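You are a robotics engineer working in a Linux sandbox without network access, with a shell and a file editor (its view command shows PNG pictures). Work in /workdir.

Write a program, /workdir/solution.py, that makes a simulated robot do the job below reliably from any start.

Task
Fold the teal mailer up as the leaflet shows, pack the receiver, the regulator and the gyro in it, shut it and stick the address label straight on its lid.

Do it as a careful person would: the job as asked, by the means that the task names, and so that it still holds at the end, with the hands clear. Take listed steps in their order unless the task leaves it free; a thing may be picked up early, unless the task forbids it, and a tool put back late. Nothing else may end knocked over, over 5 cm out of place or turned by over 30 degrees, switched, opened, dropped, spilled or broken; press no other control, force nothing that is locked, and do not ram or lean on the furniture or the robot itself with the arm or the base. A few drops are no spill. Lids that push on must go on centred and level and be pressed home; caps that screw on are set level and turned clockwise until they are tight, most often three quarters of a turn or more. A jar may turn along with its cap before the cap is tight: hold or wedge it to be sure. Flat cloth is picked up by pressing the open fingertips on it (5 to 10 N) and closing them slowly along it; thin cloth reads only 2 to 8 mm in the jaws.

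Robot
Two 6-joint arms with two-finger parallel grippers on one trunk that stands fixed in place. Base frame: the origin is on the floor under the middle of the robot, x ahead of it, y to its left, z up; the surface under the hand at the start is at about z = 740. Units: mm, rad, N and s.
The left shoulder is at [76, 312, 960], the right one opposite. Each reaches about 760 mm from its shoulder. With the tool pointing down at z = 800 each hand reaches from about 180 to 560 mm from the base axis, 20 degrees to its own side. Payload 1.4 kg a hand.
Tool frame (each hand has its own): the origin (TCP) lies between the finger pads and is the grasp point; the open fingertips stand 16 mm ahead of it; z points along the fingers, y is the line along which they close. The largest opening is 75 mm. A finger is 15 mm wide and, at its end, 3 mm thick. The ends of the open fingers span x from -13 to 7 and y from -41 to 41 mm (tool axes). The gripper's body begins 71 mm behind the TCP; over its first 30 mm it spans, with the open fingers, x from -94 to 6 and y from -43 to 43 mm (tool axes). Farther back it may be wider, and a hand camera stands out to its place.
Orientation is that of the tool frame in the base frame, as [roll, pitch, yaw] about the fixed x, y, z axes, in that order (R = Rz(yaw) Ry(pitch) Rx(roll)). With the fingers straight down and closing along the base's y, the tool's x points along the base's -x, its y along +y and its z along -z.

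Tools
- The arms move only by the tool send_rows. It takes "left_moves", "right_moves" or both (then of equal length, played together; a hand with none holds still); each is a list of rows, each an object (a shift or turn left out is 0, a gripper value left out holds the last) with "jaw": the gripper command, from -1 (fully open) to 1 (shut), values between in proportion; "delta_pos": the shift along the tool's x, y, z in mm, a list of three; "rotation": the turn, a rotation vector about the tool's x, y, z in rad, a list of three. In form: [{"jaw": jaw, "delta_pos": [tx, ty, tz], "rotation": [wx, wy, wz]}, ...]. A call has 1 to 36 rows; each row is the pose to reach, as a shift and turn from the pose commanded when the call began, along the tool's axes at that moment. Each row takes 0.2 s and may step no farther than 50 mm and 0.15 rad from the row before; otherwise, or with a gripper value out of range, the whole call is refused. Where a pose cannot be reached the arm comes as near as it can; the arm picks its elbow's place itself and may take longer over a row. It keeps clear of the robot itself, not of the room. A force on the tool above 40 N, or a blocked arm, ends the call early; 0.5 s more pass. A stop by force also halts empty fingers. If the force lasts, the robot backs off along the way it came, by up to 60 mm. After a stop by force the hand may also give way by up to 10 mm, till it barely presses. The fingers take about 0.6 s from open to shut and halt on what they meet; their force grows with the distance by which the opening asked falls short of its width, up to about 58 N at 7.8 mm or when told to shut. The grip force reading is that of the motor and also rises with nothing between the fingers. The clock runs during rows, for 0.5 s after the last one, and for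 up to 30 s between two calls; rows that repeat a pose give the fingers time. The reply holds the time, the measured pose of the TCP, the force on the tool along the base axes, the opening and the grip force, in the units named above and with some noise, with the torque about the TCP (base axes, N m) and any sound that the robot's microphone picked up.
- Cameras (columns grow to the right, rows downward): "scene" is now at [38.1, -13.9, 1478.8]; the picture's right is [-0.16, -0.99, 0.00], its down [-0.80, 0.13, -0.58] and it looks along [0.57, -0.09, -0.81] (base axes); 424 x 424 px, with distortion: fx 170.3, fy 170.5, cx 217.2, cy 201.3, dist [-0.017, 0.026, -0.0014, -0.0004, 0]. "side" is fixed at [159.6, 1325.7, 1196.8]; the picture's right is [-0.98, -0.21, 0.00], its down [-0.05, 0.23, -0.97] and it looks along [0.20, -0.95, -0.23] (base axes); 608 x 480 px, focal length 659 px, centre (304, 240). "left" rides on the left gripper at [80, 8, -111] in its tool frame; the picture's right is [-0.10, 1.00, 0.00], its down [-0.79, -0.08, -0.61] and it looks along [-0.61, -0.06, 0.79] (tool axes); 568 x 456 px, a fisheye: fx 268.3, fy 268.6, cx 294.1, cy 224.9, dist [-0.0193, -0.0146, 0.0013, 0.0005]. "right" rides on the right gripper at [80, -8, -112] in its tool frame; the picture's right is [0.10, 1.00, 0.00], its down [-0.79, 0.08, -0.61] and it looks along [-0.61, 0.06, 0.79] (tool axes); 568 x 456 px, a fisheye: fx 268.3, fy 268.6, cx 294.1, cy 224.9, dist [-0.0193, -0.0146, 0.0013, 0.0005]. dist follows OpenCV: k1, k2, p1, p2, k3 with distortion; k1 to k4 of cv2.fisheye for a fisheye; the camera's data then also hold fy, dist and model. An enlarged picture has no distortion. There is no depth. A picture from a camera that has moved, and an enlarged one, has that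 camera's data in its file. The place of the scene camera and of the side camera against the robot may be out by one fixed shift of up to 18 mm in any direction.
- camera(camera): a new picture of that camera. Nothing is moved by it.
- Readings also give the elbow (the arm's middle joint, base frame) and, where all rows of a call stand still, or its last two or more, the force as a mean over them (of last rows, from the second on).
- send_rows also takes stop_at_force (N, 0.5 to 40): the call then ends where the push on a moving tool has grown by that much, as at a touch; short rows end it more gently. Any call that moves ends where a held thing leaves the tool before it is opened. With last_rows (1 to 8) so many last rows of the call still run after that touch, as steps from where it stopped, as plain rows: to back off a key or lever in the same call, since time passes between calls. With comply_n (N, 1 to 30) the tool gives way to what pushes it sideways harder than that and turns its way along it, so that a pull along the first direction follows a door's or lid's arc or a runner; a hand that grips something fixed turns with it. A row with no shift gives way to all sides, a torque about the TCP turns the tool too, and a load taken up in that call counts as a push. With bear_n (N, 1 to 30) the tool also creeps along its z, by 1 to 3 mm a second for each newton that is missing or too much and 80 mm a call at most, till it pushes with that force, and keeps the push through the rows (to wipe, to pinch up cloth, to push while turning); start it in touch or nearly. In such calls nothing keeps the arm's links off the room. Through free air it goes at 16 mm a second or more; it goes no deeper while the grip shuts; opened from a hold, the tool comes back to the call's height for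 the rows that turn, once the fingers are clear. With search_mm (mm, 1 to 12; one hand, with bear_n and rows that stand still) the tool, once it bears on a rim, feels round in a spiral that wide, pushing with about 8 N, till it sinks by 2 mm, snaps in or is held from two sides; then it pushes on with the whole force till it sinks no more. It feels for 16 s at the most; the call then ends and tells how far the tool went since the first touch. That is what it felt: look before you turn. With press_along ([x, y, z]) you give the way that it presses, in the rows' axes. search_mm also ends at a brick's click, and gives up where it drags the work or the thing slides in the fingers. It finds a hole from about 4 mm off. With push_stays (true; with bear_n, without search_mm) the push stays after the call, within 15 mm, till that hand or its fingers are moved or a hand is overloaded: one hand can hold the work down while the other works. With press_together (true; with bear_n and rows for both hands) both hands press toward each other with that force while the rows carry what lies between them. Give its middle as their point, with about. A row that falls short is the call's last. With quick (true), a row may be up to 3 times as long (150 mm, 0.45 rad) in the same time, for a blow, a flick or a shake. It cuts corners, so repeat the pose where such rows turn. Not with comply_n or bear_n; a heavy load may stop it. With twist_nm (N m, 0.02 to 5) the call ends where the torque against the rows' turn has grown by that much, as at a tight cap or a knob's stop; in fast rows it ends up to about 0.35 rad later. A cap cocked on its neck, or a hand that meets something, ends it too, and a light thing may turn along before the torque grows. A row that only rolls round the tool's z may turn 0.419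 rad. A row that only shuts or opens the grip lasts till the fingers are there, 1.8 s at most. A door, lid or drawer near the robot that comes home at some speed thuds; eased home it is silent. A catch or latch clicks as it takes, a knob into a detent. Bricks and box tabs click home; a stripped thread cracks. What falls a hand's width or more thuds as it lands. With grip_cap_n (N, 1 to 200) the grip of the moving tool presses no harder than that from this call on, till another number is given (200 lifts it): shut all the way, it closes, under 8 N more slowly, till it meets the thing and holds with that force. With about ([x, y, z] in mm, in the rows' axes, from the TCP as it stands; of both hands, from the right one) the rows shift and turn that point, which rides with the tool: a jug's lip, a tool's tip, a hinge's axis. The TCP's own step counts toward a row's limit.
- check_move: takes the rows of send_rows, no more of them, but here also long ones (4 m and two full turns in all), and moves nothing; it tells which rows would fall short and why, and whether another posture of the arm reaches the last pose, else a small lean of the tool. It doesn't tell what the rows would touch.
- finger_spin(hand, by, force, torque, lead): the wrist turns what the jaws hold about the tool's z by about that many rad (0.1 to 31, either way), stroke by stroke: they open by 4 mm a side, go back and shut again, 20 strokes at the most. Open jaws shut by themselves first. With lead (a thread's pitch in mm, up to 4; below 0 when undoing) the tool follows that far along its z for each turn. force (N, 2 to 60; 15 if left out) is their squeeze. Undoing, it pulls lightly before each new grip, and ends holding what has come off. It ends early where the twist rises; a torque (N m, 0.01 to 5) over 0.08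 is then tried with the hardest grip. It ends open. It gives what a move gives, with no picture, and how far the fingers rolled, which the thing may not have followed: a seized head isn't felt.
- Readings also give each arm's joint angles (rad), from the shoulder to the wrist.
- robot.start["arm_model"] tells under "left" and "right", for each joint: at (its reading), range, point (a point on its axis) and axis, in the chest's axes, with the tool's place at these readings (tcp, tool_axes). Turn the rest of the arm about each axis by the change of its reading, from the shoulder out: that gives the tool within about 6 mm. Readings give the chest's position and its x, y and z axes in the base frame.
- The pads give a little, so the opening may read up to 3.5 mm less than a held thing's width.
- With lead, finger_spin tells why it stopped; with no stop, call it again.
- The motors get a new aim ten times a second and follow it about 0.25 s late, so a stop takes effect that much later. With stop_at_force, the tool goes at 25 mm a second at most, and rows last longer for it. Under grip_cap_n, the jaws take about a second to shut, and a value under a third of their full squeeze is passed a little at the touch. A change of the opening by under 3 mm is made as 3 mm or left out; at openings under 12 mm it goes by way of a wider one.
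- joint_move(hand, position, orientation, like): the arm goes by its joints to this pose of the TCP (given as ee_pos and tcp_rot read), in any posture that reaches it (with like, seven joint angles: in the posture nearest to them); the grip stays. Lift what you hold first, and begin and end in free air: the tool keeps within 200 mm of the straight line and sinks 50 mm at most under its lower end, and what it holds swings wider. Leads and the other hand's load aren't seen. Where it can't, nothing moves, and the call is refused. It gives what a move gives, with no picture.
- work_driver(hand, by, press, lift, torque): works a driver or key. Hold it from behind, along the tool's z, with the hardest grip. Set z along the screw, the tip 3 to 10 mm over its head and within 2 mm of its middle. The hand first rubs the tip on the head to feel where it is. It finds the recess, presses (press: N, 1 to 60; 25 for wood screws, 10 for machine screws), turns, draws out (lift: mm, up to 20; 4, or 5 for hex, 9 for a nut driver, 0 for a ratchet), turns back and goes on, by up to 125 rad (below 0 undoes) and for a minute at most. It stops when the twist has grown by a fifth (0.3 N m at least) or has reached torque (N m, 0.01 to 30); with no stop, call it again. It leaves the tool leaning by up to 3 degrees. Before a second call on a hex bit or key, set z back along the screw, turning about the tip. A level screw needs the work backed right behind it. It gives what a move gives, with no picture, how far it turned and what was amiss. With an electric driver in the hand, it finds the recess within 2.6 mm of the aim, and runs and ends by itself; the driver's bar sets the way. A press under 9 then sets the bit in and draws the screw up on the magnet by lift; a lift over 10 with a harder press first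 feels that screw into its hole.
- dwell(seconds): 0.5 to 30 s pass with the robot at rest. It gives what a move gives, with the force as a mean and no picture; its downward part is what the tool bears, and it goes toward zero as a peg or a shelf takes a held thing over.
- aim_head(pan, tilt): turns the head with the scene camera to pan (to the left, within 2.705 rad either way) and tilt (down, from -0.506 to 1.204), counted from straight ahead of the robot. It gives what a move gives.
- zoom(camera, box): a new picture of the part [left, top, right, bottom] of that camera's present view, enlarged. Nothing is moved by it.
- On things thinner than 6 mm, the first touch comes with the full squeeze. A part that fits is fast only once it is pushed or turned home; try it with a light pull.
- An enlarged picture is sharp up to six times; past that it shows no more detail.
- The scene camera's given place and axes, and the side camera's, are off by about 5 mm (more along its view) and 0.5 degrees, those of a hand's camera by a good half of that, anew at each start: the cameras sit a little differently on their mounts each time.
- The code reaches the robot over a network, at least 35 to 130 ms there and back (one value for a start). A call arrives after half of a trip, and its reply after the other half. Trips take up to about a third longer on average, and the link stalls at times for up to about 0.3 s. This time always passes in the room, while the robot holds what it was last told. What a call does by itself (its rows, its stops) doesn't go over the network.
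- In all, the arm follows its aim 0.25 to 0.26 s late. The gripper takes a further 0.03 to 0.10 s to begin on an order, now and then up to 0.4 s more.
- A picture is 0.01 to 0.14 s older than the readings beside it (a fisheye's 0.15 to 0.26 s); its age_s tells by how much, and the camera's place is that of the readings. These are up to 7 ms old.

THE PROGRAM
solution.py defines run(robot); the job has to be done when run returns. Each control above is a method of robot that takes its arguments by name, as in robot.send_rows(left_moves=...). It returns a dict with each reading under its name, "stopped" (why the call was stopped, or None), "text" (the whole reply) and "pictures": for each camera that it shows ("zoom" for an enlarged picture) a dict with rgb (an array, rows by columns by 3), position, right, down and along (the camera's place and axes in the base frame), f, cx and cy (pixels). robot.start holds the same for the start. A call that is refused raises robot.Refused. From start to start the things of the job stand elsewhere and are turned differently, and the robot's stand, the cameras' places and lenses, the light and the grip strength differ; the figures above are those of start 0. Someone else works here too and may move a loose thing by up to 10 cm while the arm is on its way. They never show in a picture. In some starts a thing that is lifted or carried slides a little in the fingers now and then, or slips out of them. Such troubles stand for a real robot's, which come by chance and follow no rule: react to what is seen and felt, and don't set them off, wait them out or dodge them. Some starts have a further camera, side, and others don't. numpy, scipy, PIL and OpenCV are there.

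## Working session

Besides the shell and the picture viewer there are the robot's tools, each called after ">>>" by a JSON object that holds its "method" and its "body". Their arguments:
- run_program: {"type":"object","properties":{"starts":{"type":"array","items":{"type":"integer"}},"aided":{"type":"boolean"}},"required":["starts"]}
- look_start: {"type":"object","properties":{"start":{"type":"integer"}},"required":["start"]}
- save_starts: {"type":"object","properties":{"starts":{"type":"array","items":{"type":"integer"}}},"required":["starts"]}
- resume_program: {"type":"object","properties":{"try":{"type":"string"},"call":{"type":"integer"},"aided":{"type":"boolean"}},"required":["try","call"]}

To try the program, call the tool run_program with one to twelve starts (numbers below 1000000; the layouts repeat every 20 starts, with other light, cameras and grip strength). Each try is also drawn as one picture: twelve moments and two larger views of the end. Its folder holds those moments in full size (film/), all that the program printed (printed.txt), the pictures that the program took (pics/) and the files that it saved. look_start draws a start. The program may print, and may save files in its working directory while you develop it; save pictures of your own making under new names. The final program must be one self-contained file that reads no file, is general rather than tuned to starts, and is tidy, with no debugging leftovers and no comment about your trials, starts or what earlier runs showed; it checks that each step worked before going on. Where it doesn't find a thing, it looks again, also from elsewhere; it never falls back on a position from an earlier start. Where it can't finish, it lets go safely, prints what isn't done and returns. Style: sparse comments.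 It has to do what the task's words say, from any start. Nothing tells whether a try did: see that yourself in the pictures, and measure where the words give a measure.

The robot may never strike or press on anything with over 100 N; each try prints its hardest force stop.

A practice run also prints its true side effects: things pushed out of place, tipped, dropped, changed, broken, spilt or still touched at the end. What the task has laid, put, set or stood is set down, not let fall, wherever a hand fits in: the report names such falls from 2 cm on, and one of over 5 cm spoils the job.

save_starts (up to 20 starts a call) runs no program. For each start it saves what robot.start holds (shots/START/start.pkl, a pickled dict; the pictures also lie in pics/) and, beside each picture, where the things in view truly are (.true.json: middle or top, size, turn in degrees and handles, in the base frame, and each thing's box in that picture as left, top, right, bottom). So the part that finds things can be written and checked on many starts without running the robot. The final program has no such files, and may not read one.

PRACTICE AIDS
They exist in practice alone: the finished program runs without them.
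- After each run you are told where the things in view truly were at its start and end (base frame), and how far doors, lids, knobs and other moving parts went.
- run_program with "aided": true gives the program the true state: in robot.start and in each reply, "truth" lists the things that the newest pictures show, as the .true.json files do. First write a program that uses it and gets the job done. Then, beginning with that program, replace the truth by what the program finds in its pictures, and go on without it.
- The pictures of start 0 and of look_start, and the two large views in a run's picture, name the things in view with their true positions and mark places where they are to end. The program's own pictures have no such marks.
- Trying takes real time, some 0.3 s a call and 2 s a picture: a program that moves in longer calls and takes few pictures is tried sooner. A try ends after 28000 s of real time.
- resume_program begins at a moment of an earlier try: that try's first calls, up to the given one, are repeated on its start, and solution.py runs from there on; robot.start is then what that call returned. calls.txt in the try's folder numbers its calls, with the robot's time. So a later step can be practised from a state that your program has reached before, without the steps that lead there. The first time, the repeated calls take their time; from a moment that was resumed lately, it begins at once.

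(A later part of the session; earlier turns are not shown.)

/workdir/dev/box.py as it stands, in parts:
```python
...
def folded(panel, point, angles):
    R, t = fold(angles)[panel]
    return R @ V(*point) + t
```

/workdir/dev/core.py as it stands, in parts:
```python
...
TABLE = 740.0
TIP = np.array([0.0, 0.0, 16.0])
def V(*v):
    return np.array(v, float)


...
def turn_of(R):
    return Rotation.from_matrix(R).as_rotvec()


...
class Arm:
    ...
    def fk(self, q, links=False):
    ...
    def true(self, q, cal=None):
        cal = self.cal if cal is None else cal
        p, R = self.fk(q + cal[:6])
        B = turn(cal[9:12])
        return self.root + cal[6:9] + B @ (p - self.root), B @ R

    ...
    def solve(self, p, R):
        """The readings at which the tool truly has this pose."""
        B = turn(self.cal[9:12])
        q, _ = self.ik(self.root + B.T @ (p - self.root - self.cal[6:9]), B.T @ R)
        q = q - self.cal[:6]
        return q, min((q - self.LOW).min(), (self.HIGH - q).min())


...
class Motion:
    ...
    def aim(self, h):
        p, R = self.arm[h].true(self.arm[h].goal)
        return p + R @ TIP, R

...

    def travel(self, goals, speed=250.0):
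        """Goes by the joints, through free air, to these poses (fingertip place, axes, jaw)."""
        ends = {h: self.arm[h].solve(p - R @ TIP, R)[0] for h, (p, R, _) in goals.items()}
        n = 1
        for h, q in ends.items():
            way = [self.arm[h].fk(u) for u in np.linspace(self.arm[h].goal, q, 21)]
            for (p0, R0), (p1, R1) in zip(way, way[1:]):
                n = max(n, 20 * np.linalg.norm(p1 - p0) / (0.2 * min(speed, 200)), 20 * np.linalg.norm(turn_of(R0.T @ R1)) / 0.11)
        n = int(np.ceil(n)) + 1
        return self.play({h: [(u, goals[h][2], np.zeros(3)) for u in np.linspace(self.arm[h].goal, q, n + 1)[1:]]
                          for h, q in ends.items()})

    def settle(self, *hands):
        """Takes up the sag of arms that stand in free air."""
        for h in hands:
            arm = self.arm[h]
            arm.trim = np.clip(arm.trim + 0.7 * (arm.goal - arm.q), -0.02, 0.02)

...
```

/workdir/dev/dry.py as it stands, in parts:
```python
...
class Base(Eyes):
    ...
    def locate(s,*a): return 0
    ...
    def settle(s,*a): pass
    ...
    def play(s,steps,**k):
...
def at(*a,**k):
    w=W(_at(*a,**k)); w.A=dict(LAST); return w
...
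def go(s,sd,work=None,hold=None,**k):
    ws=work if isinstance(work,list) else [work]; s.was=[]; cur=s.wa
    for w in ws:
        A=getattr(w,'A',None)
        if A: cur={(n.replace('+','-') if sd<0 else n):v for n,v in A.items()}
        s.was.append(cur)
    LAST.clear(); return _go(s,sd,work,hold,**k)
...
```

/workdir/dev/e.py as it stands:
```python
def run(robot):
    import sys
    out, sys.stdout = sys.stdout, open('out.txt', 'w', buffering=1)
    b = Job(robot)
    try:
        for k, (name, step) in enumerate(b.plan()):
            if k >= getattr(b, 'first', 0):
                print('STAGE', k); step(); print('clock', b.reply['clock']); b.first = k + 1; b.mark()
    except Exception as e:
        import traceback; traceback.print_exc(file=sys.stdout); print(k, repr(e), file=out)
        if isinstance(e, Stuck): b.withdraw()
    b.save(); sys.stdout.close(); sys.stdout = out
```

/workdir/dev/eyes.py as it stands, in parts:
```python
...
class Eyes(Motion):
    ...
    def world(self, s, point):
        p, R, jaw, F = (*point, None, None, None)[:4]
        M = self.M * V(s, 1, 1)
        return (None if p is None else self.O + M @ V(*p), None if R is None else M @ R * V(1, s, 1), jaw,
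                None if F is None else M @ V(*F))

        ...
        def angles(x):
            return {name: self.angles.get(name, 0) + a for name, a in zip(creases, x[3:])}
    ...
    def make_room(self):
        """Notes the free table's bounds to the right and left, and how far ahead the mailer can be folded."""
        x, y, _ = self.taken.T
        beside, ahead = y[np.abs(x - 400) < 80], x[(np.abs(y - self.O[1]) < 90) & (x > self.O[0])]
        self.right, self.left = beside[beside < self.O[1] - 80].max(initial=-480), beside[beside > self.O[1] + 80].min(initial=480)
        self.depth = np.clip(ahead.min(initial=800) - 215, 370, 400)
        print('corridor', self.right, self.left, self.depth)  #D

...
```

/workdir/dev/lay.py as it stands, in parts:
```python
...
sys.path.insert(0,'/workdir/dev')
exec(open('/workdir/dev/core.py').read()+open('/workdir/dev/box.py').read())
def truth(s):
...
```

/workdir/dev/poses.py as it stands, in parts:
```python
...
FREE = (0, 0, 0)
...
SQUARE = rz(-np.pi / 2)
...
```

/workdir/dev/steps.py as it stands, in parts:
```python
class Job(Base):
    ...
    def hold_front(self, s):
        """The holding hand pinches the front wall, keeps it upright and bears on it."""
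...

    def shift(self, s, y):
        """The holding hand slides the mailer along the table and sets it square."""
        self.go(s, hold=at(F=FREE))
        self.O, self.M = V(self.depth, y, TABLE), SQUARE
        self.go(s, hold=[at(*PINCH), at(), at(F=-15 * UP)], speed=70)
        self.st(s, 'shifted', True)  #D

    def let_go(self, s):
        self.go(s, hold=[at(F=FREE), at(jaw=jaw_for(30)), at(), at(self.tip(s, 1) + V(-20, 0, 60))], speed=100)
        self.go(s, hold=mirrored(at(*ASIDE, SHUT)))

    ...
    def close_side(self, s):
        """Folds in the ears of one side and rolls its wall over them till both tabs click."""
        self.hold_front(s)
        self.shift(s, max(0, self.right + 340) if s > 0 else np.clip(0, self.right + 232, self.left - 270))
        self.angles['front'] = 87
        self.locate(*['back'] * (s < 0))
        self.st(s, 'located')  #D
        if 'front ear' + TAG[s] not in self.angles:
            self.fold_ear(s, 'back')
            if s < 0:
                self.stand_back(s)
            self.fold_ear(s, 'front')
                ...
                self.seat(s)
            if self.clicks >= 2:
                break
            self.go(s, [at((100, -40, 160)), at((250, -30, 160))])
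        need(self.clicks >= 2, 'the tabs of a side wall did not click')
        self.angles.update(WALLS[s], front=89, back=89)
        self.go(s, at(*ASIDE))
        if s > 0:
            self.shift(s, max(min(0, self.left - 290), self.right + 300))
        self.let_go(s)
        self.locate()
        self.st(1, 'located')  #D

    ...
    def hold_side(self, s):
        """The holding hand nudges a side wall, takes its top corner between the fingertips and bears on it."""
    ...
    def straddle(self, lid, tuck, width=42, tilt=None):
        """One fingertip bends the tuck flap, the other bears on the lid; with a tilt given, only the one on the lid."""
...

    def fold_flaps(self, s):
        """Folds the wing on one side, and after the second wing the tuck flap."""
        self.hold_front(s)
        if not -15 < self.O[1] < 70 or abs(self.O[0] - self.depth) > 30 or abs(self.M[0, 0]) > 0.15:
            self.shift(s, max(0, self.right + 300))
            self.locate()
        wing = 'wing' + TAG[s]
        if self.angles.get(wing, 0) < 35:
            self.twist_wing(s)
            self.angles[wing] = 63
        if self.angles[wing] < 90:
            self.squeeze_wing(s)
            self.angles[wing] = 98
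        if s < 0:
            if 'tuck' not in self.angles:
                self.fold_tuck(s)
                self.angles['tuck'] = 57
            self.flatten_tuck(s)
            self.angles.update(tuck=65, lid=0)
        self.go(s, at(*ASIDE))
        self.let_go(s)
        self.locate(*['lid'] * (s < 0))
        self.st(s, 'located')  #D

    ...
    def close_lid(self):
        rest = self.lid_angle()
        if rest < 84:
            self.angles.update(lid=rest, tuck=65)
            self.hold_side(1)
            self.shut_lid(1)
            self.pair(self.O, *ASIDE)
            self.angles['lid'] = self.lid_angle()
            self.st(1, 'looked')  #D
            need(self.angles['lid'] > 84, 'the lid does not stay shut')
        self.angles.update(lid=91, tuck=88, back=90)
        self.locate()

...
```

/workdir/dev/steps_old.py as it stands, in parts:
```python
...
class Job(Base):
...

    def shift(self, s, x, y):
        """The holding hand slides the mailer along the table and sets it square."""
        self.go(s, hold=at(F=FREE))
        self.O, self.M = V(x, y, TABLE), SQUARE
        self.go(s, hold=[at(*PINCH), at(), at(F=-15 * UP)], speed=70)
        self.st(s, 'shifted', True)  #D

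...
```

```bash
cd /workdir && python3 - <<'E'
p='dev/core.py'; s=open(p).read()
a=s.index("    def travel(self"); b=s.index("    def settle(self")
s=s[:a]+'''    def route(self, h, p, R, n):
        """Joint angles on the way to a pose, raised where the fingertips would sink under the straight line."""
        arm, way = self.arm[h], []
        for q, z in zip(np.linspace(arm.goal, arm.solve(p - R @ TIP, R)[0], n + 1), np.linspace(self.aim(h)[0][2], p[2], n + 1)):
            u, Q = arm.true(q)
            dip = z - (u + Q @ TIP)[2] - 5
            way.append(arm.solve(u + V(0, 0, dip), Q)[0] if dip > 0 else q)
        return way

    def travel(self, goals):
        """Goes by the joints, through free air, to these poses (fingertip place, axes, jaw)."""
        n = 1
        for h, (p, R, _) in goals.items():
            way = [self.arm[h].fk(q) for q in self.route(h, p, R, 20)]
            for (p0, R0), (p1, R1) in zip(way, way[1:]):
                n = max(n, 20 * np.linalg.norm(p1 - p0) / 40, 20 * np.linalg.norm(turn_of(R0.T @ R1)) / 0.11)
        n = int(np.ceil(n)) + 1
        return self.play({h: [(q, jaw, np.zeros(3)) for q in self.route(h, p, R, n)[1:]] for h, (p, R, jaw) in goals.items()})

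'''+s[b:]
open(p,'w').write(s)
E
grep -n "travel(.*speed" dev/steps.py dev/eyes.py dev/dry.py; cat d4; sed -n 1,171p dev/dry.py | grep -n "def \|class " ; time ./d4 0123456789 2>&1 | tail -60
```

```text
#!/bin/bash
cd /workdir; (python3 dev/d4.py 0,1,2,3,4,5,6,7,8,9 $1 > /tmp/o1 & python3 dev/d4.py 10,11,12,13,14,15,16,17,18,19 $1 > /tmp/o2; wait; cat /tmp/o1 /tmp/o2) 2>&1 | grep -v '^   time' | cut -c1-260
8:def fold(angles):
10:class W(tuple): pass
12:def cloud(A):
21:def things(n):
28:def apart(P,B): return np.linalg.norm(np.maximum(np.abs((P-B[0])@B[1])-B[2],0),axis=1).min()
29:class Base(Eyes):
31:    def __init__(s,n):
36:    def pose(s,h): return s.aim(h)
38:    def locate(s,*a): return 0
39:    def see(s,*a): pass
40:    def lab(s,*a): pass
41:    def settle(s,*a): pass
42:    def pinches(s,*a): return True
43:    def hand_view(s,*a): pass
44:    def calibrate(s): return True
45:    def scene_view(s,*a): pass
46:    def survey(s):
51:    def st(s,*a,**k): pass
52:    def mark(s): pass
53:    def lk(s,*a): pass
54:    def width(s,h): return s.w[h]
55:    def call(s,name,**k): s.time+=k.get('seconds',0)+.2
56:    def move(s,paths,*a,**k):
62:    def travel(s,*a,**k): Motion.travel(s,*a,**k); s.time+=.7; s.report(); return True
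63:    def play(s,steps,**k):
72:    def look_over(s,hs,end):
91:    def report(s):
103:    def sumup(s): o=' '.join(f'{k}={v:.0f}{t}@{w}' for k,(v,t,w) in s.worst.items()); s.worst={}; return o
104:    def pic(s,tag=''):
114:def at(*a,**k):
117:def go(s,sd,work=None,hold=None,**k):
126:def grip(s,back,front=0,*a,**k):
129:def done(b,**A): b.A.update({k.replace('_',' ').replace('P','+').replace('N','-'):v for k,v in A.items()}); b.wa={}; LAST.clear()
131:def spot(s,cam,colour,shape,centre,*a,**k):
138:def pick(s,name,*a):
140:def put(s,name,*a):
143:def after(name,f):
145:    def g(s,*a,**k):
149:def press(s,*a,**k):
159:def seat(s,sd,old=Job.seat):
163:def lid_angle(s):
168:def squeeze_wing(s,sd):
   7 l m=3j4@fold_tuck:520 l body:tuck=0@flatten_tuck:536 l body:wing-=1@flatten_tuck:536 l body:lid=4@flatten_tuck:536
   8 r m=2j4@shut_lid:569
   9 l plank=8@take_label:672 l obst feeder=0finger@take_label:675label ((4.970989033997946), -1, 70, (18, 30), (10, 20))
== 8 (263, 9, -109)    1 l plank=15@break_front:143start ((0.0), 1, [263.0, 9.0, 740.0], 0)
   7 l m=6j4@fold_tuck:520 l body:tuck=0@flatten_tuck:536 l body:wing-=1@flatten_tuck:536 l body:lid=4@flatten_tuck:536
   8 r m=-1j4@shut_lid:569
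   9 l obst feeder=0finger@take_label:675label ((2.2777777777777777), -1, 70, (10, 10), (10, 20))
== 9 (394, 142, -101)    1 r plank=16@break_front:143start ((7.0), -1, [334.0, 142.0, 740.0], 0)
   6 r obst feeder=6cam@squeeze_wing:499
   7 l m=-2j6@squeeze_wing:499 l body:tuck=0@flatten_tuck:536 l body:wing-=1@flatten_tuck:536 l body:lid=4@flatten_tuck:536
   8 r m=-7j4@shut_lid:569 r elbow=-3@shut_lid:570
   9 l obst feeder=2finger@take_label:675label ((1.840542713032551), -1, 60, (10, 10), (15, 15))
== 10 (356, -23, -76)    1 r plank=16@break_front:143start ((5.5), -1, [326.0, -23.0, 740.0], 0)
   7 l m=8j4@fold_tuck:520 l body:lid=4@flatten_tuck:536 l body:wing-=1@flatten_tuck:536 l body:tuck=0@flatten_tuck:536
   8 r m=-6j4@shut_lid:569 r elbow=19@shut_lid:570
   9 r obst feeder=4finger@take_label:675label ((4.042293910042036), 1, 60, (26, 20), (10, 20))
== 11 (333, 47, -114)    1 l plank=16@break_front:143start ((0.0), 1, [333.0, 47.0, 740.0], 0)
   6 r obst feeder=6cam@squeeze_wing:499
   7 l m=8j4@fold_tuck:520 l body:lid=4@flatten_tuck:536 l body:wing-=1@flatten_tuck:536 l body:tuck=0@flatten_tuck:536
   8 r m=-5j4@shut_lid:569 r elbow=-2@shut_lid:570
   9 l plank=14@take_label:672 l obst feeder=0finger@take_label:674label ((4.833333333333334), -1, 80, (10, 30), (10, 20))
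== 12 (411, -11, -71)    1 r plank=16@break_front:143start ((6.121320343559643), -1, [381.0, -41.0, 740.0], 0)
   6 r obst feeder=8cam@squeeze_wing:499
   7 l m=8j4@fold_tuck:520 l body:lid=4@flatten_tuck:536 l body:wing-=1@flatten_tuck:536 l body:tuck=0@flatten_tuck:536
   8 r m=-6j4@shut_lid:569 r elbow=14@shut_lid:570
   9 l obst feeder=0finger@take_label:674label ((2.835533869297054), -1, 80, (10, 10), (10, 20))
== 13 (349, -32, -84)    1 r plank=16@break_front:143start ((0.0), -1, [349.0, -32.0, 740.0], 0)
   4 r obst feeder=11body@raise_side:299
   7 l m=8j4@fold_tuck:520 l body:lid=4@flatten_tuck:536 l body:wing-=1@flatten_tuck:536 l body:tuck=0@flatten_tuck:536
   8 r m=-6j4@shut_lid:569 r elbow=19@shut_lid:570
   9 l obst feeder=2finger@take_label:675label ((1.9470371348216706), -1, 60, (10, 10), (10, 20))
== 14 (374, -110, -62)    1 cgap=20@pry:58start ((0.0), -1, [374.0, -110.0, 740.0], 0)
   5 l cam:wing-=2@put:438
   7 l m=8j4@fold_tuck:520 l body:lid=4@flatten_tuck:536 l body:wing-=1@flatten_tuck:536 l body:tuck=0@flatten_tuck:536
   8 r m=-6j4@shut_lid:569 r elbow=19@shut_lid:570
   9 r obst feeder=11finger@take_label:675label ((3.865417971258861), 1, 10, (18, 10), (20, 25))
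== 15 (257, -3, -98)    1 r plank=16@break_front:143start ((0.0), -1, [257.0, -3.0, 740.0], 0)
   3 l plank=7@seat:332
   4 r plank=10@seat:332
   7 l m=3j4@fold_tuck:520 l body:lid=4@flatten_tuck:536 l body:wing-=1@flatten_tuck:536 l body:tuck=0@flatten_tuck:536
   8 r m=4j4@shut_lid:569
   9 l plank=16@take_label:674 l obst feeder=0finger@take_label:675label ((4.671184358726446), -1, 70, (18, 30), (10, 20))
== 16 (277, -100, -113)    1 l plank=15@break_front:143 r m=8j6@break_front:149start ((0.5463245246638538), 1, [277.0, -100.0, 740.0], 0)
   7 l m=8j4@fold_tuck:520 l body:lid=4@flatten_tuck:536 l body:wing-=1@flatten_tuck:536 l body:tuck=0@flatten_tuck:536
   8 r m=-6j4@shut_lid:569 r elbow=19@shut_lid:570
   9 r plank=13@take_label:674 r obst feeder=7finger@take_label:675label ((4.469049581033437), 1, 50, (26, 20), (15, 20))
== 17 (348, -40, -73)    1 l plank=16@break_front:143 r m=2j6@break_front:149start ((6.121320343559643), 1, [318.0, -70.0, 740.0], 0)
   7 l m=8j4@fold_tuck:520 l body:lid=4@flatten_tuck:536 l body:wing-=1@flatten_tuck:536 l body:tuck=0@flatten_tuck:536
   8 r m=-6j4@shut_lid:569 r elbow=19@shut_lid:570
   9 r plank=10@take_label:674 r obst feeder=9finger@take_label:675label ((5.529679233326989), 1, 30, (26, 20), (25, 30))
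== 18 (311, -14, -72)    1 r plank=16@break_front:143start ((0.0), -1, [311.0, -14.0, 740.0], 0)
   6 r obst feeder=4cam@squeeze_wing:499
   7 l m=8j4@fold_tuck:520 l body:lid=4@flatten_tuck:536 l body:wing-=1@flatten_tuck:536 l body:tuck=0@flatten_tuck:536
   8 r m=-5j4@shut_lid:569 r elbow=12@shut_lid:570
   9 l plank=13@take_label:672 l obst feeder=0finger@take_label:674label ((4.833333333333334), -1, 80, (10, 30), (10, 20))
== 19 (281, 49, -76)    1 l plank=16@break_front:143start ((1.0893572889168335), 1, [281.0, 49.0, 740.0], 0)
   4 r obst feeder=12body@raise_side:299
   7 l m=5j4@fold_tuck:520 l body:lid=4@flatten_tuck:536 l body:wing-=1@flatten_tuck:536 l body:tuck=0@flatten_tuck:536
   8 r m=1j4@shut_lid:569 r elbow=22@shut_lid:570
   9 l plank=9@take_label:672 l obst feeder=0finger@take_label:674label ((5.360178553145431), -1, 80, (10, 30), (10, 20))
real	6m32.339s
user	12m58.593s
sys	0m0.770s
```

```bash
cd /workdir && sed -n 56,103p dev/dry.py; sed -n 160,171p dev/dry.py; cat dev/d5.py; python3 dev/d5.py 11 8 | cut -c1-220
```

```text
    def move(s,paths,*a,**k):
        n=max(len(w) for w in paths.values()); s.ways=None
        for i in range(n):
            s.wa=s.was[i] if getattr(s,'was',None) and i<len(s.was) else s.wa
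            Motion.move(s,{h:[w[min(i,len(w)-1)]] for h,w in paths.items()},*a,**k)
        s.was=None; s.time+=.7; s.report(); return True
    def travel(s,*a,**k): Motion.travel(s,*a,**k); s.time+=.7; s.report(); return True
    def play(s,steps,**k):
        n=len(next(iter(steps.values()))); s.time+=.2*n
        for i in range(n):
            D={}
            for h,seq in steps.items():
                a=s.arm[h]; q,jaw,F=seq[i]; a.q=a.goal=q; a.push=F
                if jaw is not None: s.w[h]=(1-jaw)*37.5
            if i==n-1 or i%3==2: s.look_over(list(steps),i==n-1)
        return True
    def look_over(s,hs,end):
        T,names=cloud({**s.A,**s.wa}); H={}; R=s.rows
        for h,a in s.arm.items():
            P=parts(a,a.q,s.w[h]); H[h]={n:(v-s.O)@s.M for n,v in P.items()}
            if h in hs:
                m=np.minimum(a.q-a.LOW,a.HIGH-a.q); R.append((h[0]+' m',np.degrees(m.min()),f'j{m.argmin()+1}')); R.append((h[0]+' elbow',np.degrees(a.q[2]-a.LOW[2]),''))
                d=a.q+a.give(a.q,a.push)
                R.append((h[0]+' plank',min(plank(np.vstack(list(x.values()))) for x in (P,parts(a,d,s.w[h]))),''))
                Q=np.vstack(list(P.values())); R+=[(h[0]+' obst '+k,apart(v,B),n) for k,B in s.B.items() if apart(Q[::20],B)<70 for n,v in P.items() if not(n=='finger' and (k=='label' or k=='tray' and s.picking))]
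            for n,v in H[h].items():
                if s.O[2]>750: continue
                if not end and s.wa: continue
                d,i=T.query(v,distance_upper_bound=14)
                for nm in set(names[i[d<14]]):
                    if n!='finger' or FINGERS: R.append((f'{h[0]} {n}:{nm}',d[d<14][names[i[d<14]]==nm].min()-1.5,''))
                R.append((f'{h[0]} {n}:table',v[:,2].min()+(15 if n=='finger' else 0),'') ) if n!='finger' or (h in hs and a.push[2]>-1) else None
        Q=T.data[::7]@s.M.T+s.O; R+=[('card '+k,apart(Q,B),'') for k,B in s.B.items() if s.O[2]<750]
        C={h:np.vstack(list(parts(a,a.q+a.give(a.q,a.push),s.w[h]).values())) for h,a in s.arm.items()}; R.append(('cgap',cKDTree(C['left'][::2]).query(C['right'][::2],distance_upper_bound=60)[0].min(),''))
        Ql=np.vstack(list(H['left'].values()))[::2]; R.append(('gap',cKDTree(Ql).query(np.vstack(list(H['right'].values()))[::2],distance_upper_bound=60)[0].min(),'')); s.H=H
    def report(s):
        f=sys._getframe(2)
        while f.f_code.co_name in ('go','fly','press','both'): f=f.f_back
        B={}
        for k,v,t in s.rows:
            if k not in B or v<B[k][0]: B[k]=(v,t)
        lim=lambda k: 18 if k.endswith(' m') else 40 if 'elbow' in k else 30 if 'plank' in k else 40 if k=='cgap' else 20 if k=='gap' or 'table' in k or 'obst' in k else 2 if 'finger' in k or 'card' in k else 9
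        o=' '.join(f'{k}={v:.0f}{t}' for k,(v,t) in B.items() if v<lim(k))
        for k,(v,t) in B.items():
            if v<lim(k)*s.slack and 'finger' not in k and v<s.worst.get(k,(999,))[0]: s.worst[k]=(v,t,f'{f.f_code.co_name}:{f.f_lineno}')
        if o and s.verbose: print(f'  {f.f_code.co_name}:{f.f_lineno}',o)
        s.rows=[]
    def sumup(s): o=' '.join(f'{k}={v:.0f}{t}@{w}' for k,(v,t,w) in s.worst.items()); s.worst={}; return o
    s.clicks=0; old(s,sd); s.clicks=2; return True
Job.seat=seat
Job.stage=lambda s,k:s.plan()[k][1]()
def lid_angle(s):
    s.fly(1,at(*BESIDE,SHUT)); return s.A.get('lid',0)
Job.lid_angle=lid_angle
Job.check=lambda s:s.park()
_w=Job.squeeze_wing
def squeeze_wing(s,sd):
    s.width=lambda h:7; _w(s,sd); del s.width
Job.squeeze_wing=squeeze_wing
Job.T={}
from dry import *
import io,contextlib
n=int(sys.argv[1]); b=Job(n); b.verbose=False
for k in range(int(max(sys.argv[2]))+1):
    b.verbose=str(k) in sys.argv[2]
    if b.verbose: b.stage(k)
    else:
        with contextlib.redirect_stdout(io.StringIO()): b.stage(k)
  shut_lid:569 r m=-5j4 r elbow=16
  shut_lid:570 r m=-4j4 r elbow=-2
  shut_lid:573 r m=5j4 r elbow=12
```

```bash
cd /workdir && cat > /tmp/t3.py <<'E'
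import sys; sys.path.insert(0,'/workdir/dev')
from dry import *
b=Job(4); A=b.arm['right']
for O in ((370,0),(385,0),(400,0),(400,40),(400,70),(370,70),(400,-15),(340,0),(355,0)):
  b.O,b.M=V(*O,740),SQUARE; o=[]
  for rest in (0,):
    st=b.straddle(rest,65,56)
    for w in (at(st[0]+V(70,0,40),st[1]),at(st[0]+V(5,0,20),st[1]),st,b.straddle(5,100,56),b.straddle(0,116,56),b.straddle(17,116),b.straddle(34,116),b.straddle(66,116),b.straddle(72,103,44,24),b.straddle(90,90,66,8)):
        p,R=b.world(1,w)[:2]; q,m=A.solve(p-R@TIP,R); mm=np.minimum(q-A.LOW,A.HIGH-q); o.append(f'{np.degrees(m):.0f}j{mm.argmin()+1}/e{np.degrees(q[2]-A.LOW[2]):.0f}')
  print(O,' '.join(o))
print(st)
E
python3 /tmp/t3.py; ./o 102 4 | head -30; grep -n "angles\['lid'\]\|rest=" dev/dry.py
```

```text
(370, 0) 4j4/e41 13j4/e39 18j4/e43 34j4/e61 26j4/e50 52j5/e83 51j3/e106 28j3/e130 41j3/e117 49j3/e109
(385, 0) -0j4/e33 9j4/e30 14j4/e35 31j4/e55 22j4/e43 52j5/e79 55j3/e103 30j3/e128 43j3/e115 52j3/e106
(400, 0) -6j4/e21 2j4/e17 8j4/e24 28j4/e48 18j4/e35 51j5/e75 58j3/e100 32j3/e126 46j3/e112 55j3/e103
(400, 40) -5j4/e13 -4j4/e-3 5j4/e8 28j4/e41 17j4/e25 53j4/e69 64j3/e94 40j3/e118 53j3/e104 62j3/e96
(400, 70) -10j4/e-3 -3j3/e-3 -3j3/e-3 28j4/e34 12j3/e12 53j4/e63 67j5/e89 47j3/e111 60j3/e98 68j3/e90
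(370, 70) 8j4/e32 13j4/e21 18j4/e26 36j4/e48 27j4/e36 56j5/e72 63j3/e95 43j3/e115 55j3/e103 63j3/e95
(400, -15) -7j4/e23 2j4/e21 8j4/e27 27j4/e50 17j4/e37 51j5/e76 56j3/e102 29j3/e129 43j3/e114 52j3/e105
(340, 0) 10j4/e55 21j4/e53 25j4/e56 40j4/e71 33j4/e62 53j5/e91 45j3/e112 24j3/e134 36j3/e121 43j3/e114
(355, 0) 7j4/e48 17j4/e46 22j4/e50 37j4/e66 30j4/e57 53j5/e87 48j3/e109 26j3/e132 38j3/e119 46j3/e112
(array([  0. ,  46.7, 180.7]), array([[ 0.7,  0. , -0.7],
       [-0.2, -0.9, -0.3],
       [-0.6,  0.3, -0.7]]), -0.4933333333333334, array([ 0., -0.,  0.]))
  lid [[167, 1], [171, 1], [8, 33], [9, 34], [7, 70], [8, 88], [25, 89]]
  locate near [ 0.1 -0.2] 0.1 {} 237 0.94
[282] beside  r 196,-6,99 d -1,1,1 F -1,0,0 l -87,4,62 d 2,1,2 F 0,-1,1 w10 box 5,0,1 0
[283] holds  r 195,-6,99 d -1,1,1 F 0,0,1 l -87,4,54 d 2,1,5 F -3,1,20 w11 box 5,1,1 0
[285] astride  r 3,45,199 d 2,0,2 F 1,-5,-2 w56 l -91,4,54 d 2,1,5 F -1,1,19 w11 box 0,1,1 0 T=65
[286] bent  r 5,40,146 d -5,4,-2 F 1,-5,5 w56 l -91,4,54 d 2,1,5 F -2,0,20 w11 box 0,1,1 0 T=116 L=4
[287] ((4.149944568099242), 17, 34)  r 5,-12,120 d -5,5,2 F 0,-2,5 w42 l -91,4,54 d 2,1,5 F -2,1,20 w11 box 0,1,1 0 T=116 L=38
[288] (51,)  r 5,-26,99 d -5,3,2 F -1,-2,2 w42 l -91,4,54 d 2,1,5 F -3,2,19 w11 box 0,1,1 0 T=116 L=55
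[289]  ! stopped in row 1 (right hand): the held thing left the tool; the commanded pose is now the measured one
[289] (59, 66)  r 3,-28,94 d 0,0,0 F -1,-1,1 w41 l -90,7,61 d 0,0,0 F -1,1,1 w10 box 2,2,1 -1 T=116 L=59
[290] rolled  r 1,-39,78 d -1,1,4 F 0,0,3 w42 l -91,5,54 d 1,2,7 F -2,1,22 w12 box 2,3,1 -1 T=102 L=74
[291] opened  r 4,-47,73 d -4,-2,4 F 0,1,2 w62 l -91,5,54 d 1,2,7 F -2,1,20 w11 box 2,2,1 -1 T=100 L=78
[292] pressed  r 6,-51,57 d -6,-3,6 F 0,-1,10 w66 l -91,5,54 d 1,2,7 F -2,0,22 w11 box 2,2,1 -1 T=88 L=91
[293] free  r 20,-54,119 d 0,-1,1 F 0,0,-1 w66 box 2,2,1 -1 L=91 T=88
  lid [[6, 0], [6, 15], [3, 31], [6, 49], [73, 70], [73, 88], [184, 89]]
[297] looked  r 196,-8,98 d -1,3,2 F -1,0,1 box 2,2,1 -1 L=91
  locate near [ 0.3 -1.6] -0.6 {} 226 0.97
MARK 298
  spot white [ 327.3 -465.7  816.5] -94.1 0.92 103 0.93
label ((7.302562005411921), 1, 60, (10, 50), (5, 25))
  spot white [ 325.5 -468.2  817.7] -94.3 0.94 107 0.95
  spot white [ 325.8 -467.9  818.1] -94.0 0.81 99 0.86
truth [328.0, -466.0, 815.0] -94.0
[308] label  r 21,-20,19 d 1,-1,-2 F 1,0,-1 box -461,22,-75 3
[310] peeled  r 13,-35,79 d -1,-1,-2 F 0,0,0 l -853,-160,139 d -3,1,-5 F 0,0,0 box -461,22,-75 3
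   label [459.9 -47.   74. ] -3.0 0 [815.0, 816.0]
  spot white [ 337.4 -355.7  816.4] -79.5 0.55 24 0.39
  spot white [ 337.4 -355.7  816.4] -79.5 0.55 24 0.39
  locate near [0.2 0.3] 0.2 {} 189 0.92
[317] over  r 17,-26,117 d 1,1,3 F 0,0,3 l -148,28,144 d -1,2,6 F 0,-2,-1 box 1,1,1 -0 L=91 T=88
```

```bash
cd /workdir && python3 - <<'E'
p='dev/steps.py'; s=open(p).read()
s=s.replace('''    def shift(self, s, y):
        """The holding hand slides the mailer along the table and sets it square."""
        self.go(s, hold=at(F=FREE))
        self.O, self.M = V(self.depth, y, TABLE), SQUARE''','''    def shift(self, s, x, y):
        """The holding hand slides the mailer along the table and sets it square."""
        self.go(s, hold=at(F=FREE))
        self.O, self.M = V(x, y, TABLE), SQUARE''')
s=s.replace("self.shift(s, max(0, self.right + 340) if","self.shift(s, self.depth, max(0, self.right + 340) if")
s=s.replace("self.shift(s, max(min(0, self.left - 290)","self.shift(s, self.depth, max(min(0, self.left - 290)")
s=s.replace('''        if not -15 < self.O[1] < 70 or abs(self.O[0] - self.depth) > 30 or abs(self.M[0, 0]) > 0.15:
            self.shift(s, max(0, self.right + 300))
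            self.locate()
''','''        if self.astray(12):
            self.shift(s, *self.berth)
            self.locate()
''')
s=s.replace('''    def fold_flaps(self, s):''','''    def astray(self, limit):
        """Whether the mailer stands off the place where the hands reach over its lid."""
        return np.linalg.norm(self.O[:2] - self.berth) + 100 * abs(self.M[0, 0]) > limit

    def fold_flaps(self, s):''')
s=s.replace('''            self.angles.update(lid=rest, tuck=65)
            self.hold_side(1)''','''            self.angles.update(lid=rest, tuck=65)
            if rest < 20 and self.astray(30):
                self.hold_front(1)
                self.shift(1, *self.berth)
                self.let_go(1)
                self.locate()
            self.hold_side(1)''')
open(p,'w').write(s)
p='dev/eyes.py'; s=open(p).read()
s=s.replace('''        print('corridor\'''','''        self.berth = V(358, max(0, self.right + 300))
        print('corridor\'''')
s=s.replace("and how far ahead the mailer can be folded.","and where the mailer can be folded and shut.")
open(p,'w').write(s)
E
sed -n 46,50p dev/dry.py; cat dev/d4.py; (for n in 11 9; do python3 dev/d5.py $n 6789 | cut -c1-200; echo; done) > /tmp/a1 & (for n in 4 7; do python3 dev/d5.py $n 6789 | cut -c1-200; echo; done) > /tmp/a2; wait; cat /tmp/a1 /tmp/a2
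```

```text
    def survey(s):
        s.edge=min(P[...,0].min() for P in mailer(s.O,s.M,{})); g=np.stack(np.meshgrid(np.arange(s.edge+10,800,5),np.arange(-520,520,5),740.),-1).reshape(-1,3); ok=g[:,0]>s.B['leaflet'][0][0]-86
        for k,B in s.B.items():
            if k!='leaflet': ok|=(np.abs((g-B[0])@B[1])[:,:2]<B[2][:2]).all(1)
        s.taken=g[ok]
from dry import *
import io,contextlib
for n in map(int,sys.argv[1].split(',')):
    b=Job(n); b.verbose=False; b.slack=.6; print('==',n,LAY[n],end=' ')
    for k in range(int(max(sys.argv[2]))+1):
        with contextlib.redirect_stdout(io.StringIO()) as f: b.stage(k)
        o=b.sumup()+''.join(l for l in f.getvalue().replace('np.float64','').split('\n') if l.startswith(('label','start')))
        if o and str(k) in sys.argv[2]: print('  ',k,o)
    print('   time',round(b.time))
  twist_wing:489 cgap=37 gap=8
  squeeze_wing:499 r m=17j5 r obst feeder=10cam
  squeeze_wing:506 r obst feeder=19cam
  twist_wing:489 gap=14
  squeeze_wing:499 l m=6j6
  squeeze_wing:500 l m=16j5
  squeeze_wing:506 l m=16j5
  fold_tuck:516 l m=17j4
  fold_tuck:520 l m=0j4
  fold_tuck:523 l m=17j3
  flatten_tuck:536 l body:lid=4 l body:tuck=0 l body:wing-=1
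  shut_lid:569 r m=9j4
  shut_lid:570 r m=18j4 r elbow=40
  pair:249 r m=15j4 l m=15j4
label (np.float64(4.833333333333334), -1, 80, (10, 30), (10, 20))
  take_label:681 l plank=14 l obst feeder=18finger
  take_label:683 l plank=23 l obst feeder=0finger
  take_label:684 l plank=26 l obst feeder=0finger
  take_label:686 l obst feeder=17finger
  lay_label:702 r m=18j4
  lay_label:713 cgap=39
  pair:249 r m=15j4 l m=15j4

  twist_wing:489 cgap=34 gap=15
  squeeze_wing:499 r obst feeder=7cam
  squeeze_wing:506 r obst feeder=15cam
  squeeze_wing:499 l m=-5j6
  squeeze_wing:500 l m=16j5
  squeeze_wing:502 l m=17j5
  squeeze_wing:506 l m=13j6
  fold_tuck:516 l m=8j4
  fold_tuck:520 l m=1j4
  fold_tuck:523 l m=16j3
  flatten_tuck:536 l body:wing-=1 l body:tuck=0 l body:lid=4
  shut_lid:569 r m=11j4
  shut_lid:570 r m=18j4 r elbow=34
  shut_lid:573 r elbow=37
  pair:249 r m=15j4 l m=15j4
label (np.float64(2.285582640688868), -1, 70, (10, 10), (10, 20))
  take_label:683 l obst feeder=1finger
  take_label:684 l obst feeder=0finger
  take_label:686 l obst feeder=9finger
  lay_label:702 r m=18j4
  lay_label:708 l plank=27
  lay_label:713 l plank=17 cgap=40
  pair:249 r m=15j4 l m=15j4

  twist_wing:489 gap=10
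  squeeze_wing:499 r m=16j5
  squeeze_wing:500 r m=18j5
  squeeze_wing:506 r m=17j5
  twist_wing:489 gap=9
  squeeze_wing:499 l m=16j5
  squeeze_wing:500 l m=18j5
  squeeze_wing:506 l m=17j5
  fold_tuck:520 l m=1j4
  flatten_tuck:536 l body:tuck=0 l body:lid=4 l body:wing-=1
  shut_lid:569 r m=6j4
  shut_lid:570 r m=16j4
  pair:249 r m=15j4 l m=15j4
label (np.float64(6.959157028910222), 1, 40, (26, 20), (25, 40))
  take_label:676 r m=18j4
  take_label:683 r plank=17 r obst feeder=15finger
  take_label:684 r plank=17 r obst feeder=8finger
  take_label:686 r plank=29 r obst feeder=18finger
  lay_label:702 l m=17j4
  lay_label:708 r plank=18
  lay_label:710 cgap=28
  lay_label:711 cgap=24
  lay_label:713 r plank=18 cgap=25
  pair:249 r m=15j4 l m=15j4

  twist_wing:489 gap=10
  squeeze_wing:499 r m=16j5
  squeeze_wing:500 r m=18j5
  squeeze_wing:506 r m=17j5
  twist_wing:489 gap=9
  squeeze_wing:499 l m=16j5
  squeeze_wing:500 l m=18j5
  squeeze_wing:506 l m=17j5
  fold_tuck:520 l m=1j4
  flatten_tuck:536 l body:wing-=1 l body:tuck=0 l body:lid=4
  shut_lid:569 r m=6j4
  shut_lid:570 r m=16j4
  pair:249 r m=15j4 l m=15j4
label (np.float64(4.970989033997946), -1, 70, (18, 30), (10, 20))
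  take_label:676 l plank=27
  take_label:681 l plank=8
  take_label:683 l plank=16 l obst feeder=3finger
  take_label:684 l plank=16 l obst feeder=0finger
  take_label:686 l plank=20 l obst feeder=19finger
  lay_label:702 r m=17j4
  lay_label:708 l plank=27
  lay_label:713 l plank=17 cgap=39
  pair:249 r m=15j4 l m=15j4
```

```bash
cd /workdir && sed -i 's/self.berth = V(358,/self.berth = V(370,/' dev/eyes.py && ./mk dev/e.py
```

```text
(no output)
```

>>> {"method": "run_program", "body": {"starts": [1,2,3,5,6,8,10,11,13,16,18,19], "aided": true}}

```text
start 1: the program ran to its end; ended at 940 s after 412 calls; force stops 0; side effects: none; picture: runs/104_start1/film.png
truly, at the start (base frame, mm): teal mailer middle [237.0, 4.0, 741.0], turned -77.0 degrees; receiver middle [443.0, 393.0, 752.0], turned 61.0 degrees; teal mailer inside top [241.0, 5.0, 743.0], turned -77.0 degrees; regulator middle [510.0, 360.0, 753.0], turned 68.0 degrees; gyro middle [376.0, 426.0, 752.0], turned 70.0 degrees; address label middle [278.0, -338.0, 815.0], turned -98.0 degrees; teal mailer back wall middle [323.0, 23.0, 741.0], turned to -0.0 degrees (shut 90.0, open 0.0); teal mailer right outer wall middle [264.0, -118.0, 741.0], turned to -0.0 degrees (shut 90.0, open 0.0); teal mailer right back ear middle [346.0, -89.0, 741.0], turned to 0.0 degrees (shut 90.0, open 0.0); teal mailer right wall top middle [271.0, -152.0, 741.0], turned to 0.0 degrees (shut 90.0, open 0.0); teal mailer front wall middle [151.0, -15.0, 741.0], turned to -0.0 degrees (shut 90.0, open 0.0); teal mailer right front ear middle [177.0, -127.0, 741.0], turned to -0.0 degrees (shut 90.0, open 0.0); spares tray middle [443.0, 393.0, 746.0], turned 64.0 degrees; teal mailer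 lid middle [407.0, 42.0, 741.0], turned to -0.0 degrees (shut 90.0, open 0.0); teal mailer right inner wall middle [279.0, -185.0, 741.0], turned to 0.0 degrees (shut 90.0, open 0.0); teal mailer right lid wing middle [430.0, -60.0, 741.0], turned to 0.0 degrees (shut 90.0, open 0.0)
truly, at the end (base frame, mm): teal mailer middle [387.0, 1.0, 741.0], turned -90.0 degrees; receiver middle [443.0, 393.0, 752.0], turned 61.0 degrees; teal mailer inside top [391.0, 1.0, 743.0], turned -90.0 degrees; regulator middle [510.0, 360.0, 753.0], turned 68.0 degrees; gyro middle [376.0, 426.0, 752.0], turned 70.0 degrees; address label middle [278.0, -338.0, 815.0], turned -98.0 degrees; teal mailer left inner wall middle [388.0, 141.0, 795.0], turned to 67.7 degrees (shut 90.0, open 0.0); teal mailer right lid wing middle [457.0, -105.0, 859.0], turned to 0.0 degrees (shut 90.0, open 0.0); teal mailer left lid wing middle [457.0, 106.0, 859.0], turned to 0.4 degrees (shut 90.0, open 0.0); teal mailer left wall top middle [388.0, 155.0, 766.0], turned to 33.0 degrees (shut 90.0, open 0.0); label feeder middle [325.0, -345.0, 777.0], turned -98.0 degrees; teal mailer right inner wall middle [386.0, -194.0, 742.0], turned to -0.1 degrees (shut 90.0, open 0.0); teal mailer right front ear middle [323.0, -114.0, 771.0], turned to -0.6 degrees (shut 90.0, open 0.0); teal mailer left front ear middle [319.0, 115.0, 770.0], turned to -14.2 degrees (shut 90.0, open 0.0); teal mailer right wall top middle [386.0, -159.0, 742.0], turned to 0.0 degrees (shut 90.0, open 0.0); teal mailer left outer wall middle [388.0, 124.0, 753.0], turned to 20.3 degrees (shut 90.0, open 0.0)
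truly, parts that move: teal mailer back wall turns from 90 (shut) to 0 (open) degrees: -0 at the start, -0 to 147 on the way, 83.3 at the end; teal mailer right outer wall turns from 90 (shut) to 0 (open) degrees: -0 at the start, -0 to 2.3 on the way, 0.4 at the end; teal mailer right back ear turns from 90 (shut) to 0 (open) degrees: 0 at the start, -24.8 to 0.1 on the way, -8.7 at the end; teal mailer right wall top turns from 90 (shut) to 0 (open) degrees: 0 at the start, 0 to 0.4 on the way, 0 at the end; teal mailer front wall turns from 90 (shut) to 0 (open) degrees: -0 at the start, -0 to 136.8 on the way, 77.6 at the end; teal mailer right front ear turns from 90 (shut) to 0 (open) degrees: -0 at the start, -4.1 to 2.2 on the way, -0.6 at the end; teal mailer lid turns from 90 (shut) to 0 (open) degrees: -0 at the start, -0.5 to 10.4 on the way, 0.2 at the end; teal mailer right inner wall turns from 90 (shut) to 0 (open) degrees: 0 at the start, -0.1 to 0 on the way, -0.1 at the end
3 Stuck('the tabs of a side wall did not click')

start 2: the program ran to its end; ended at 876 s after 388 calls; force stops 0; side effects: none; picture: runs/104_start2/film.png
truly, at the start (base frame, mm): teal mailer middle [294.0, -36.0, 741.0], turned -70.0 degrees; receiver middle [483.0, 345.0, 752.0], turned 46.0 degrees; teal mailer inside top [298.0, -34.0, 743.0], turned -70.0 degrees; regulator middle [540.0, 296.0, 753.0], turned 53.0 degrees; gyro middle [426.0, 394.0, 752.0], turned 55.0 degrees; address label middle [249.0, -356.0, 815.0], turned -93.0 degrees; teal mailer front wall middle [212.0, -65.0, 741.0], turned to 0.0 degrees (shut 90.0, open 0.0); sunscreen middle [215.0, 585.0, 781.0], turned -100.0 degrees; teal mailer back wall middle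 [377.0, -6.0, 741.0], turned to -0.0 degrees (shut 90.0, open 0.0); teal mailer left outer wall middle [252.0, 82.0, 741.0], turned to -0.0 degrees (shut 90.0, open 0.0); teal mailer left front ear middle [174.0, 44.0, 741.0], turned to -0.0 degrees (shut 90.0, open 0.0); teal mailer right outer wall middle [336.0, -153.0, 741.0], turned to -0.0 degrees (shut 90.0, open 0.0); teal mailer right front ear middle [251.0, -173.0, 741.0], turned to -0.0 degrees (shut 90.0, open 0.0); teal mailer left wall top middle [241.0, 115.0, 741.0], turned to 0.0 degrees (shut 90.0, open 0.0); teal mailer left back ear middle [337.0, 102.0, 741.0], turned to 0.0 degrees (shut 90.0, open 0.0); teal mailer right back ear middle [415.0, -115.0, 741.0], turned to 0.0 degrees (shut 90.0, open 0.0)
truly, at the end (base frame, mm): teal mailer middle [382.0, -13.0, 741.0], turned -92.0 degrees; receiver middle [377.0, -11.0, 751.0], turned 0.0 degrees; teal mailer inside top [386.0, -13.0, 743.0], turned -92.0 degrees; regulator middle [375.0, 41.0, 752.0], turned -1.0 degrees; gyro middle [371.0, -59.0, 751.0], turned -5.0 degrees; address label middle [383.0, -19.0, 804.0], turned -91.0 degrees; label feeder middle [297.0, -358.0, 777.0], turned -92.0 degrees; sunscreen middle [215.0, 585.0, 781.0], turned -100.0 degrees; field tray middle [345.0, 630.0, 755.0], turned 0.0 degrees; spares tray middle [485.0, 345.0, 746.0], turned 49.0 degrees; stopwatch middle [214.0, 666.0, 748.0], turned -75.0 degrees; teal mailer right wall top middle [378.0, -103.0, 804.0], turned to 92.5 degrees (shut 90.0, open 0.0); teal mailer right front ear middle [346.0, -101.0, 772.0], turned to 89.5 degrees (shut 90.0, open 0.0); teal mailer right outer wall middle [378.0, -106.0, 773.0], turned to 89.6 degrees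 (shut 90.0, open 0.0); teal mailer right inner wall middle [378.0, -99.0, 773.0], turned to 86.9 degrees (shut 90.0, open 0.0); teal mailer right lid wing middle [380.0, -92.0, 779.0], turned to 97.2 degrees (shut 90.0, open 0.0)
truly, parts that move: teal mailer front wall turns from 90 (shut) to 0 (open) degrees: 0 at the start, 0 to 137 on the way, 89.4 at the end; teal mailer back wall turns from 90 (shut) to 0 (open) degrees: -0 at the start, -0.1 to 147.8 on the way, 91 at the end; teal mailer left outer wall turns from 90 (shut) to 0 (open) degrees: -0 at the start, -0.4 to 90.7 on the way, 89.6 at the end; teal mailer left front ear turns from 90 (shut) to 0 (open) degrees: -0 at the start, -4.4 to 167.2 on the way, 89.9 at the end; teal mailer right outer wall turns from 90 (shut) to 0 (open) degrees: -0 at the start, -0 to 90.6 on the way, 89.6 at the end; teal mailer right front ear turns from 90 (shut) to 0 (open) degrees: -0 at the start, -4.4 to 170.5 on the way, 89.5 at the end; teal mailer left wall top turns from 90 (shut) to 0 (open) degrees: 0 at the start, -1.7 to 96.9 on the way, 92.7 at the end; teal mailer left back ear turns from 90 (shut) to 0 (open) degrees: 0 at the start, -10.5 to 149.7 on the way, 89.5 at the end

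start 3: the program ran to its end; ended at 201 s after 113 calls; force stops 0; side effects: none; picture: runs/104_start3/film.png
truly, at the start (base frame, mm): teal mailer middle [259.0, 39.0, 741.0], turned -109.0 degrees; receiver middle [484.0, 353.0, 752.0], turned 71.0 degrees; teal mailer inside top [263.0, 38.0, 743.0], turned -109.0 degrees; regulator middle [556.0, 332.0, 753.0], turned 78.0 degrees; gyro middle [412.0, 373.0, 752.0], turned 80.0 degrees; address label middle [272.0, -309.0, 815.0], turned -116.0 degrees; sunscreen middle [215.0, 635.0, 781.0], turned -100.0 degrees; stopwatch middle [214.0, 716.0, 748.0], turned -75.0 degrees; field tray middle [345.0, 680.0, 755.0], turned 0.0 degrees; teal mailer right outer wall middle [218.0, -79.0, 741.0], turned to -0.0 degrees (shut 90.0, open 0.0); teal mailer right back ear middle [304.0, -98.0, 741.0], turned to 0.0 degrees (shut 90.0, open 0.0); teal mailer back wall middle [343.0, 10.0, 741.0], turned to -0.0 degrees (shut 90.0, open 0.0); teal mailer right wall top middle [207.0, -112.0, 741.0], turned to 0.0 degrees (shut 90.0, open 0.0); teal mailer right front ear middle [140.0, -41.0, 741.0], turned to -0.0 degrees (shut 90.0, open 0.0); teal mailer front wall middle [177.0, 68.0, 741.0], turned to 0.0 degrees (shut 90.0, open 0.0); teal mailer right inner wall middle [196.0, -144.0, 741.0], turned to 0.0 degrees (shut 90.0, open 0.0)
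truly, at the end (base frame, mm): teal mailer middle [381.0, 25.0, 742.0], turned -96.0 degrees; receiver middle [484.0, 353.0, 752.0], turned 71.0 degrees; teal mailer inside top [385.0, 24.0, 743.0], turned -96.0 degrees; regulator middle [556.0, 332.0, 753.0], turned 78.0 degrees; gyro middle [412.0, 373.0, 752.0], turned 80.0 degrees; address label middle [272.0, -309.0, 815.0], turned -116.0 degrees; teal mailer left lid wing middle [457.0, 122.0, 860.0], turned to 0.1 degrees (shut 90.0, open 0.0); label feeder middle [315.0, -330.0, 777.0], turned -116.0 degrees; teal mailer left front ear middle [330.0, 146.0, 771.0], turned to -1.1 degrees (shut 90.0, open 0.0); teal mailer right lid wing middle [434.0, -87.0, 860.0], turned to 0.2 degrees (shut 90.0, open 0.0); teal mailer right inner wall middle [360.0, -168.0, 742.0], turned to -0.0 degrees (shut 90.0, open 0.0); teal mailer left inner wall middle [402.0, 218.0, 742.0], turned to 0.4 degrees (shut 90.0, open 0.0); teal mailer left wall top middle [399.0, 184.0, 742.0], turned to -0.2 degrees (shut 90.0, open 0.0); teal mailer right wall top middle [364.0, -134.0, 742.0], turned to -0.0 degrees (shut 90.0, open 0.0); teal mailer left outer wall middle [395.0, 149.0, 742.0], turned to -0.1 degrees (shut 90.0, open 0.0); teal mailer right front ear middle [305.0, -83.0, 771.0], turned to -1.1 degrees (shut 90.0, open 0.0)
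truly, parts that move: teal mailer right outer wall turns from 90 (shut) to 0 (open) degrees: -0 at the start, -0 to 2.6 on the way, 0.1 at the end; teal mailer right back ear turns from 90 (shut) to 0 (open) degrees: 0 at the start, -27.1 to 0.1 on the way, -10.4 at the end; teal mailer back wall turns from 90 (shut) to 0 (open) degrees: -0 at the start, -0.1 to 147.8 on the way, 85.2 at the end; teal mailer right wall top turns from 90 (shut) to 0 (open) degrees: 0 at the start, 0 to 0 on the way, -0 at the end; teal mailer right front ear turns from 90 (shut) to 0 (open) degrees: -0 at the start, -4.9 to 0.1 on the way, -1.1 at the end; teal mailer front wall turns from 90 (shut) to 0 (open) degrees: 0 at the start, 0 to 137.3 on the way, 76.7 at the end; teal mailer right inner wall turns from 90 (shut) to 0 (open) degrees: 0 at the start, 0 to 0 on the way, -0 at the end; teal mailer left inner wall turns from 90 (shut) to 0 (open) degrees: 0 at the start, 0 to 0.4 on the way, 0.4 at the end
3 Stuck('the mailer is not in sight')

start 5: the program ran to its end; ended at 777 s after 354 calls; force stops 0; side effects: none; picture: runs/104_start5/film.png
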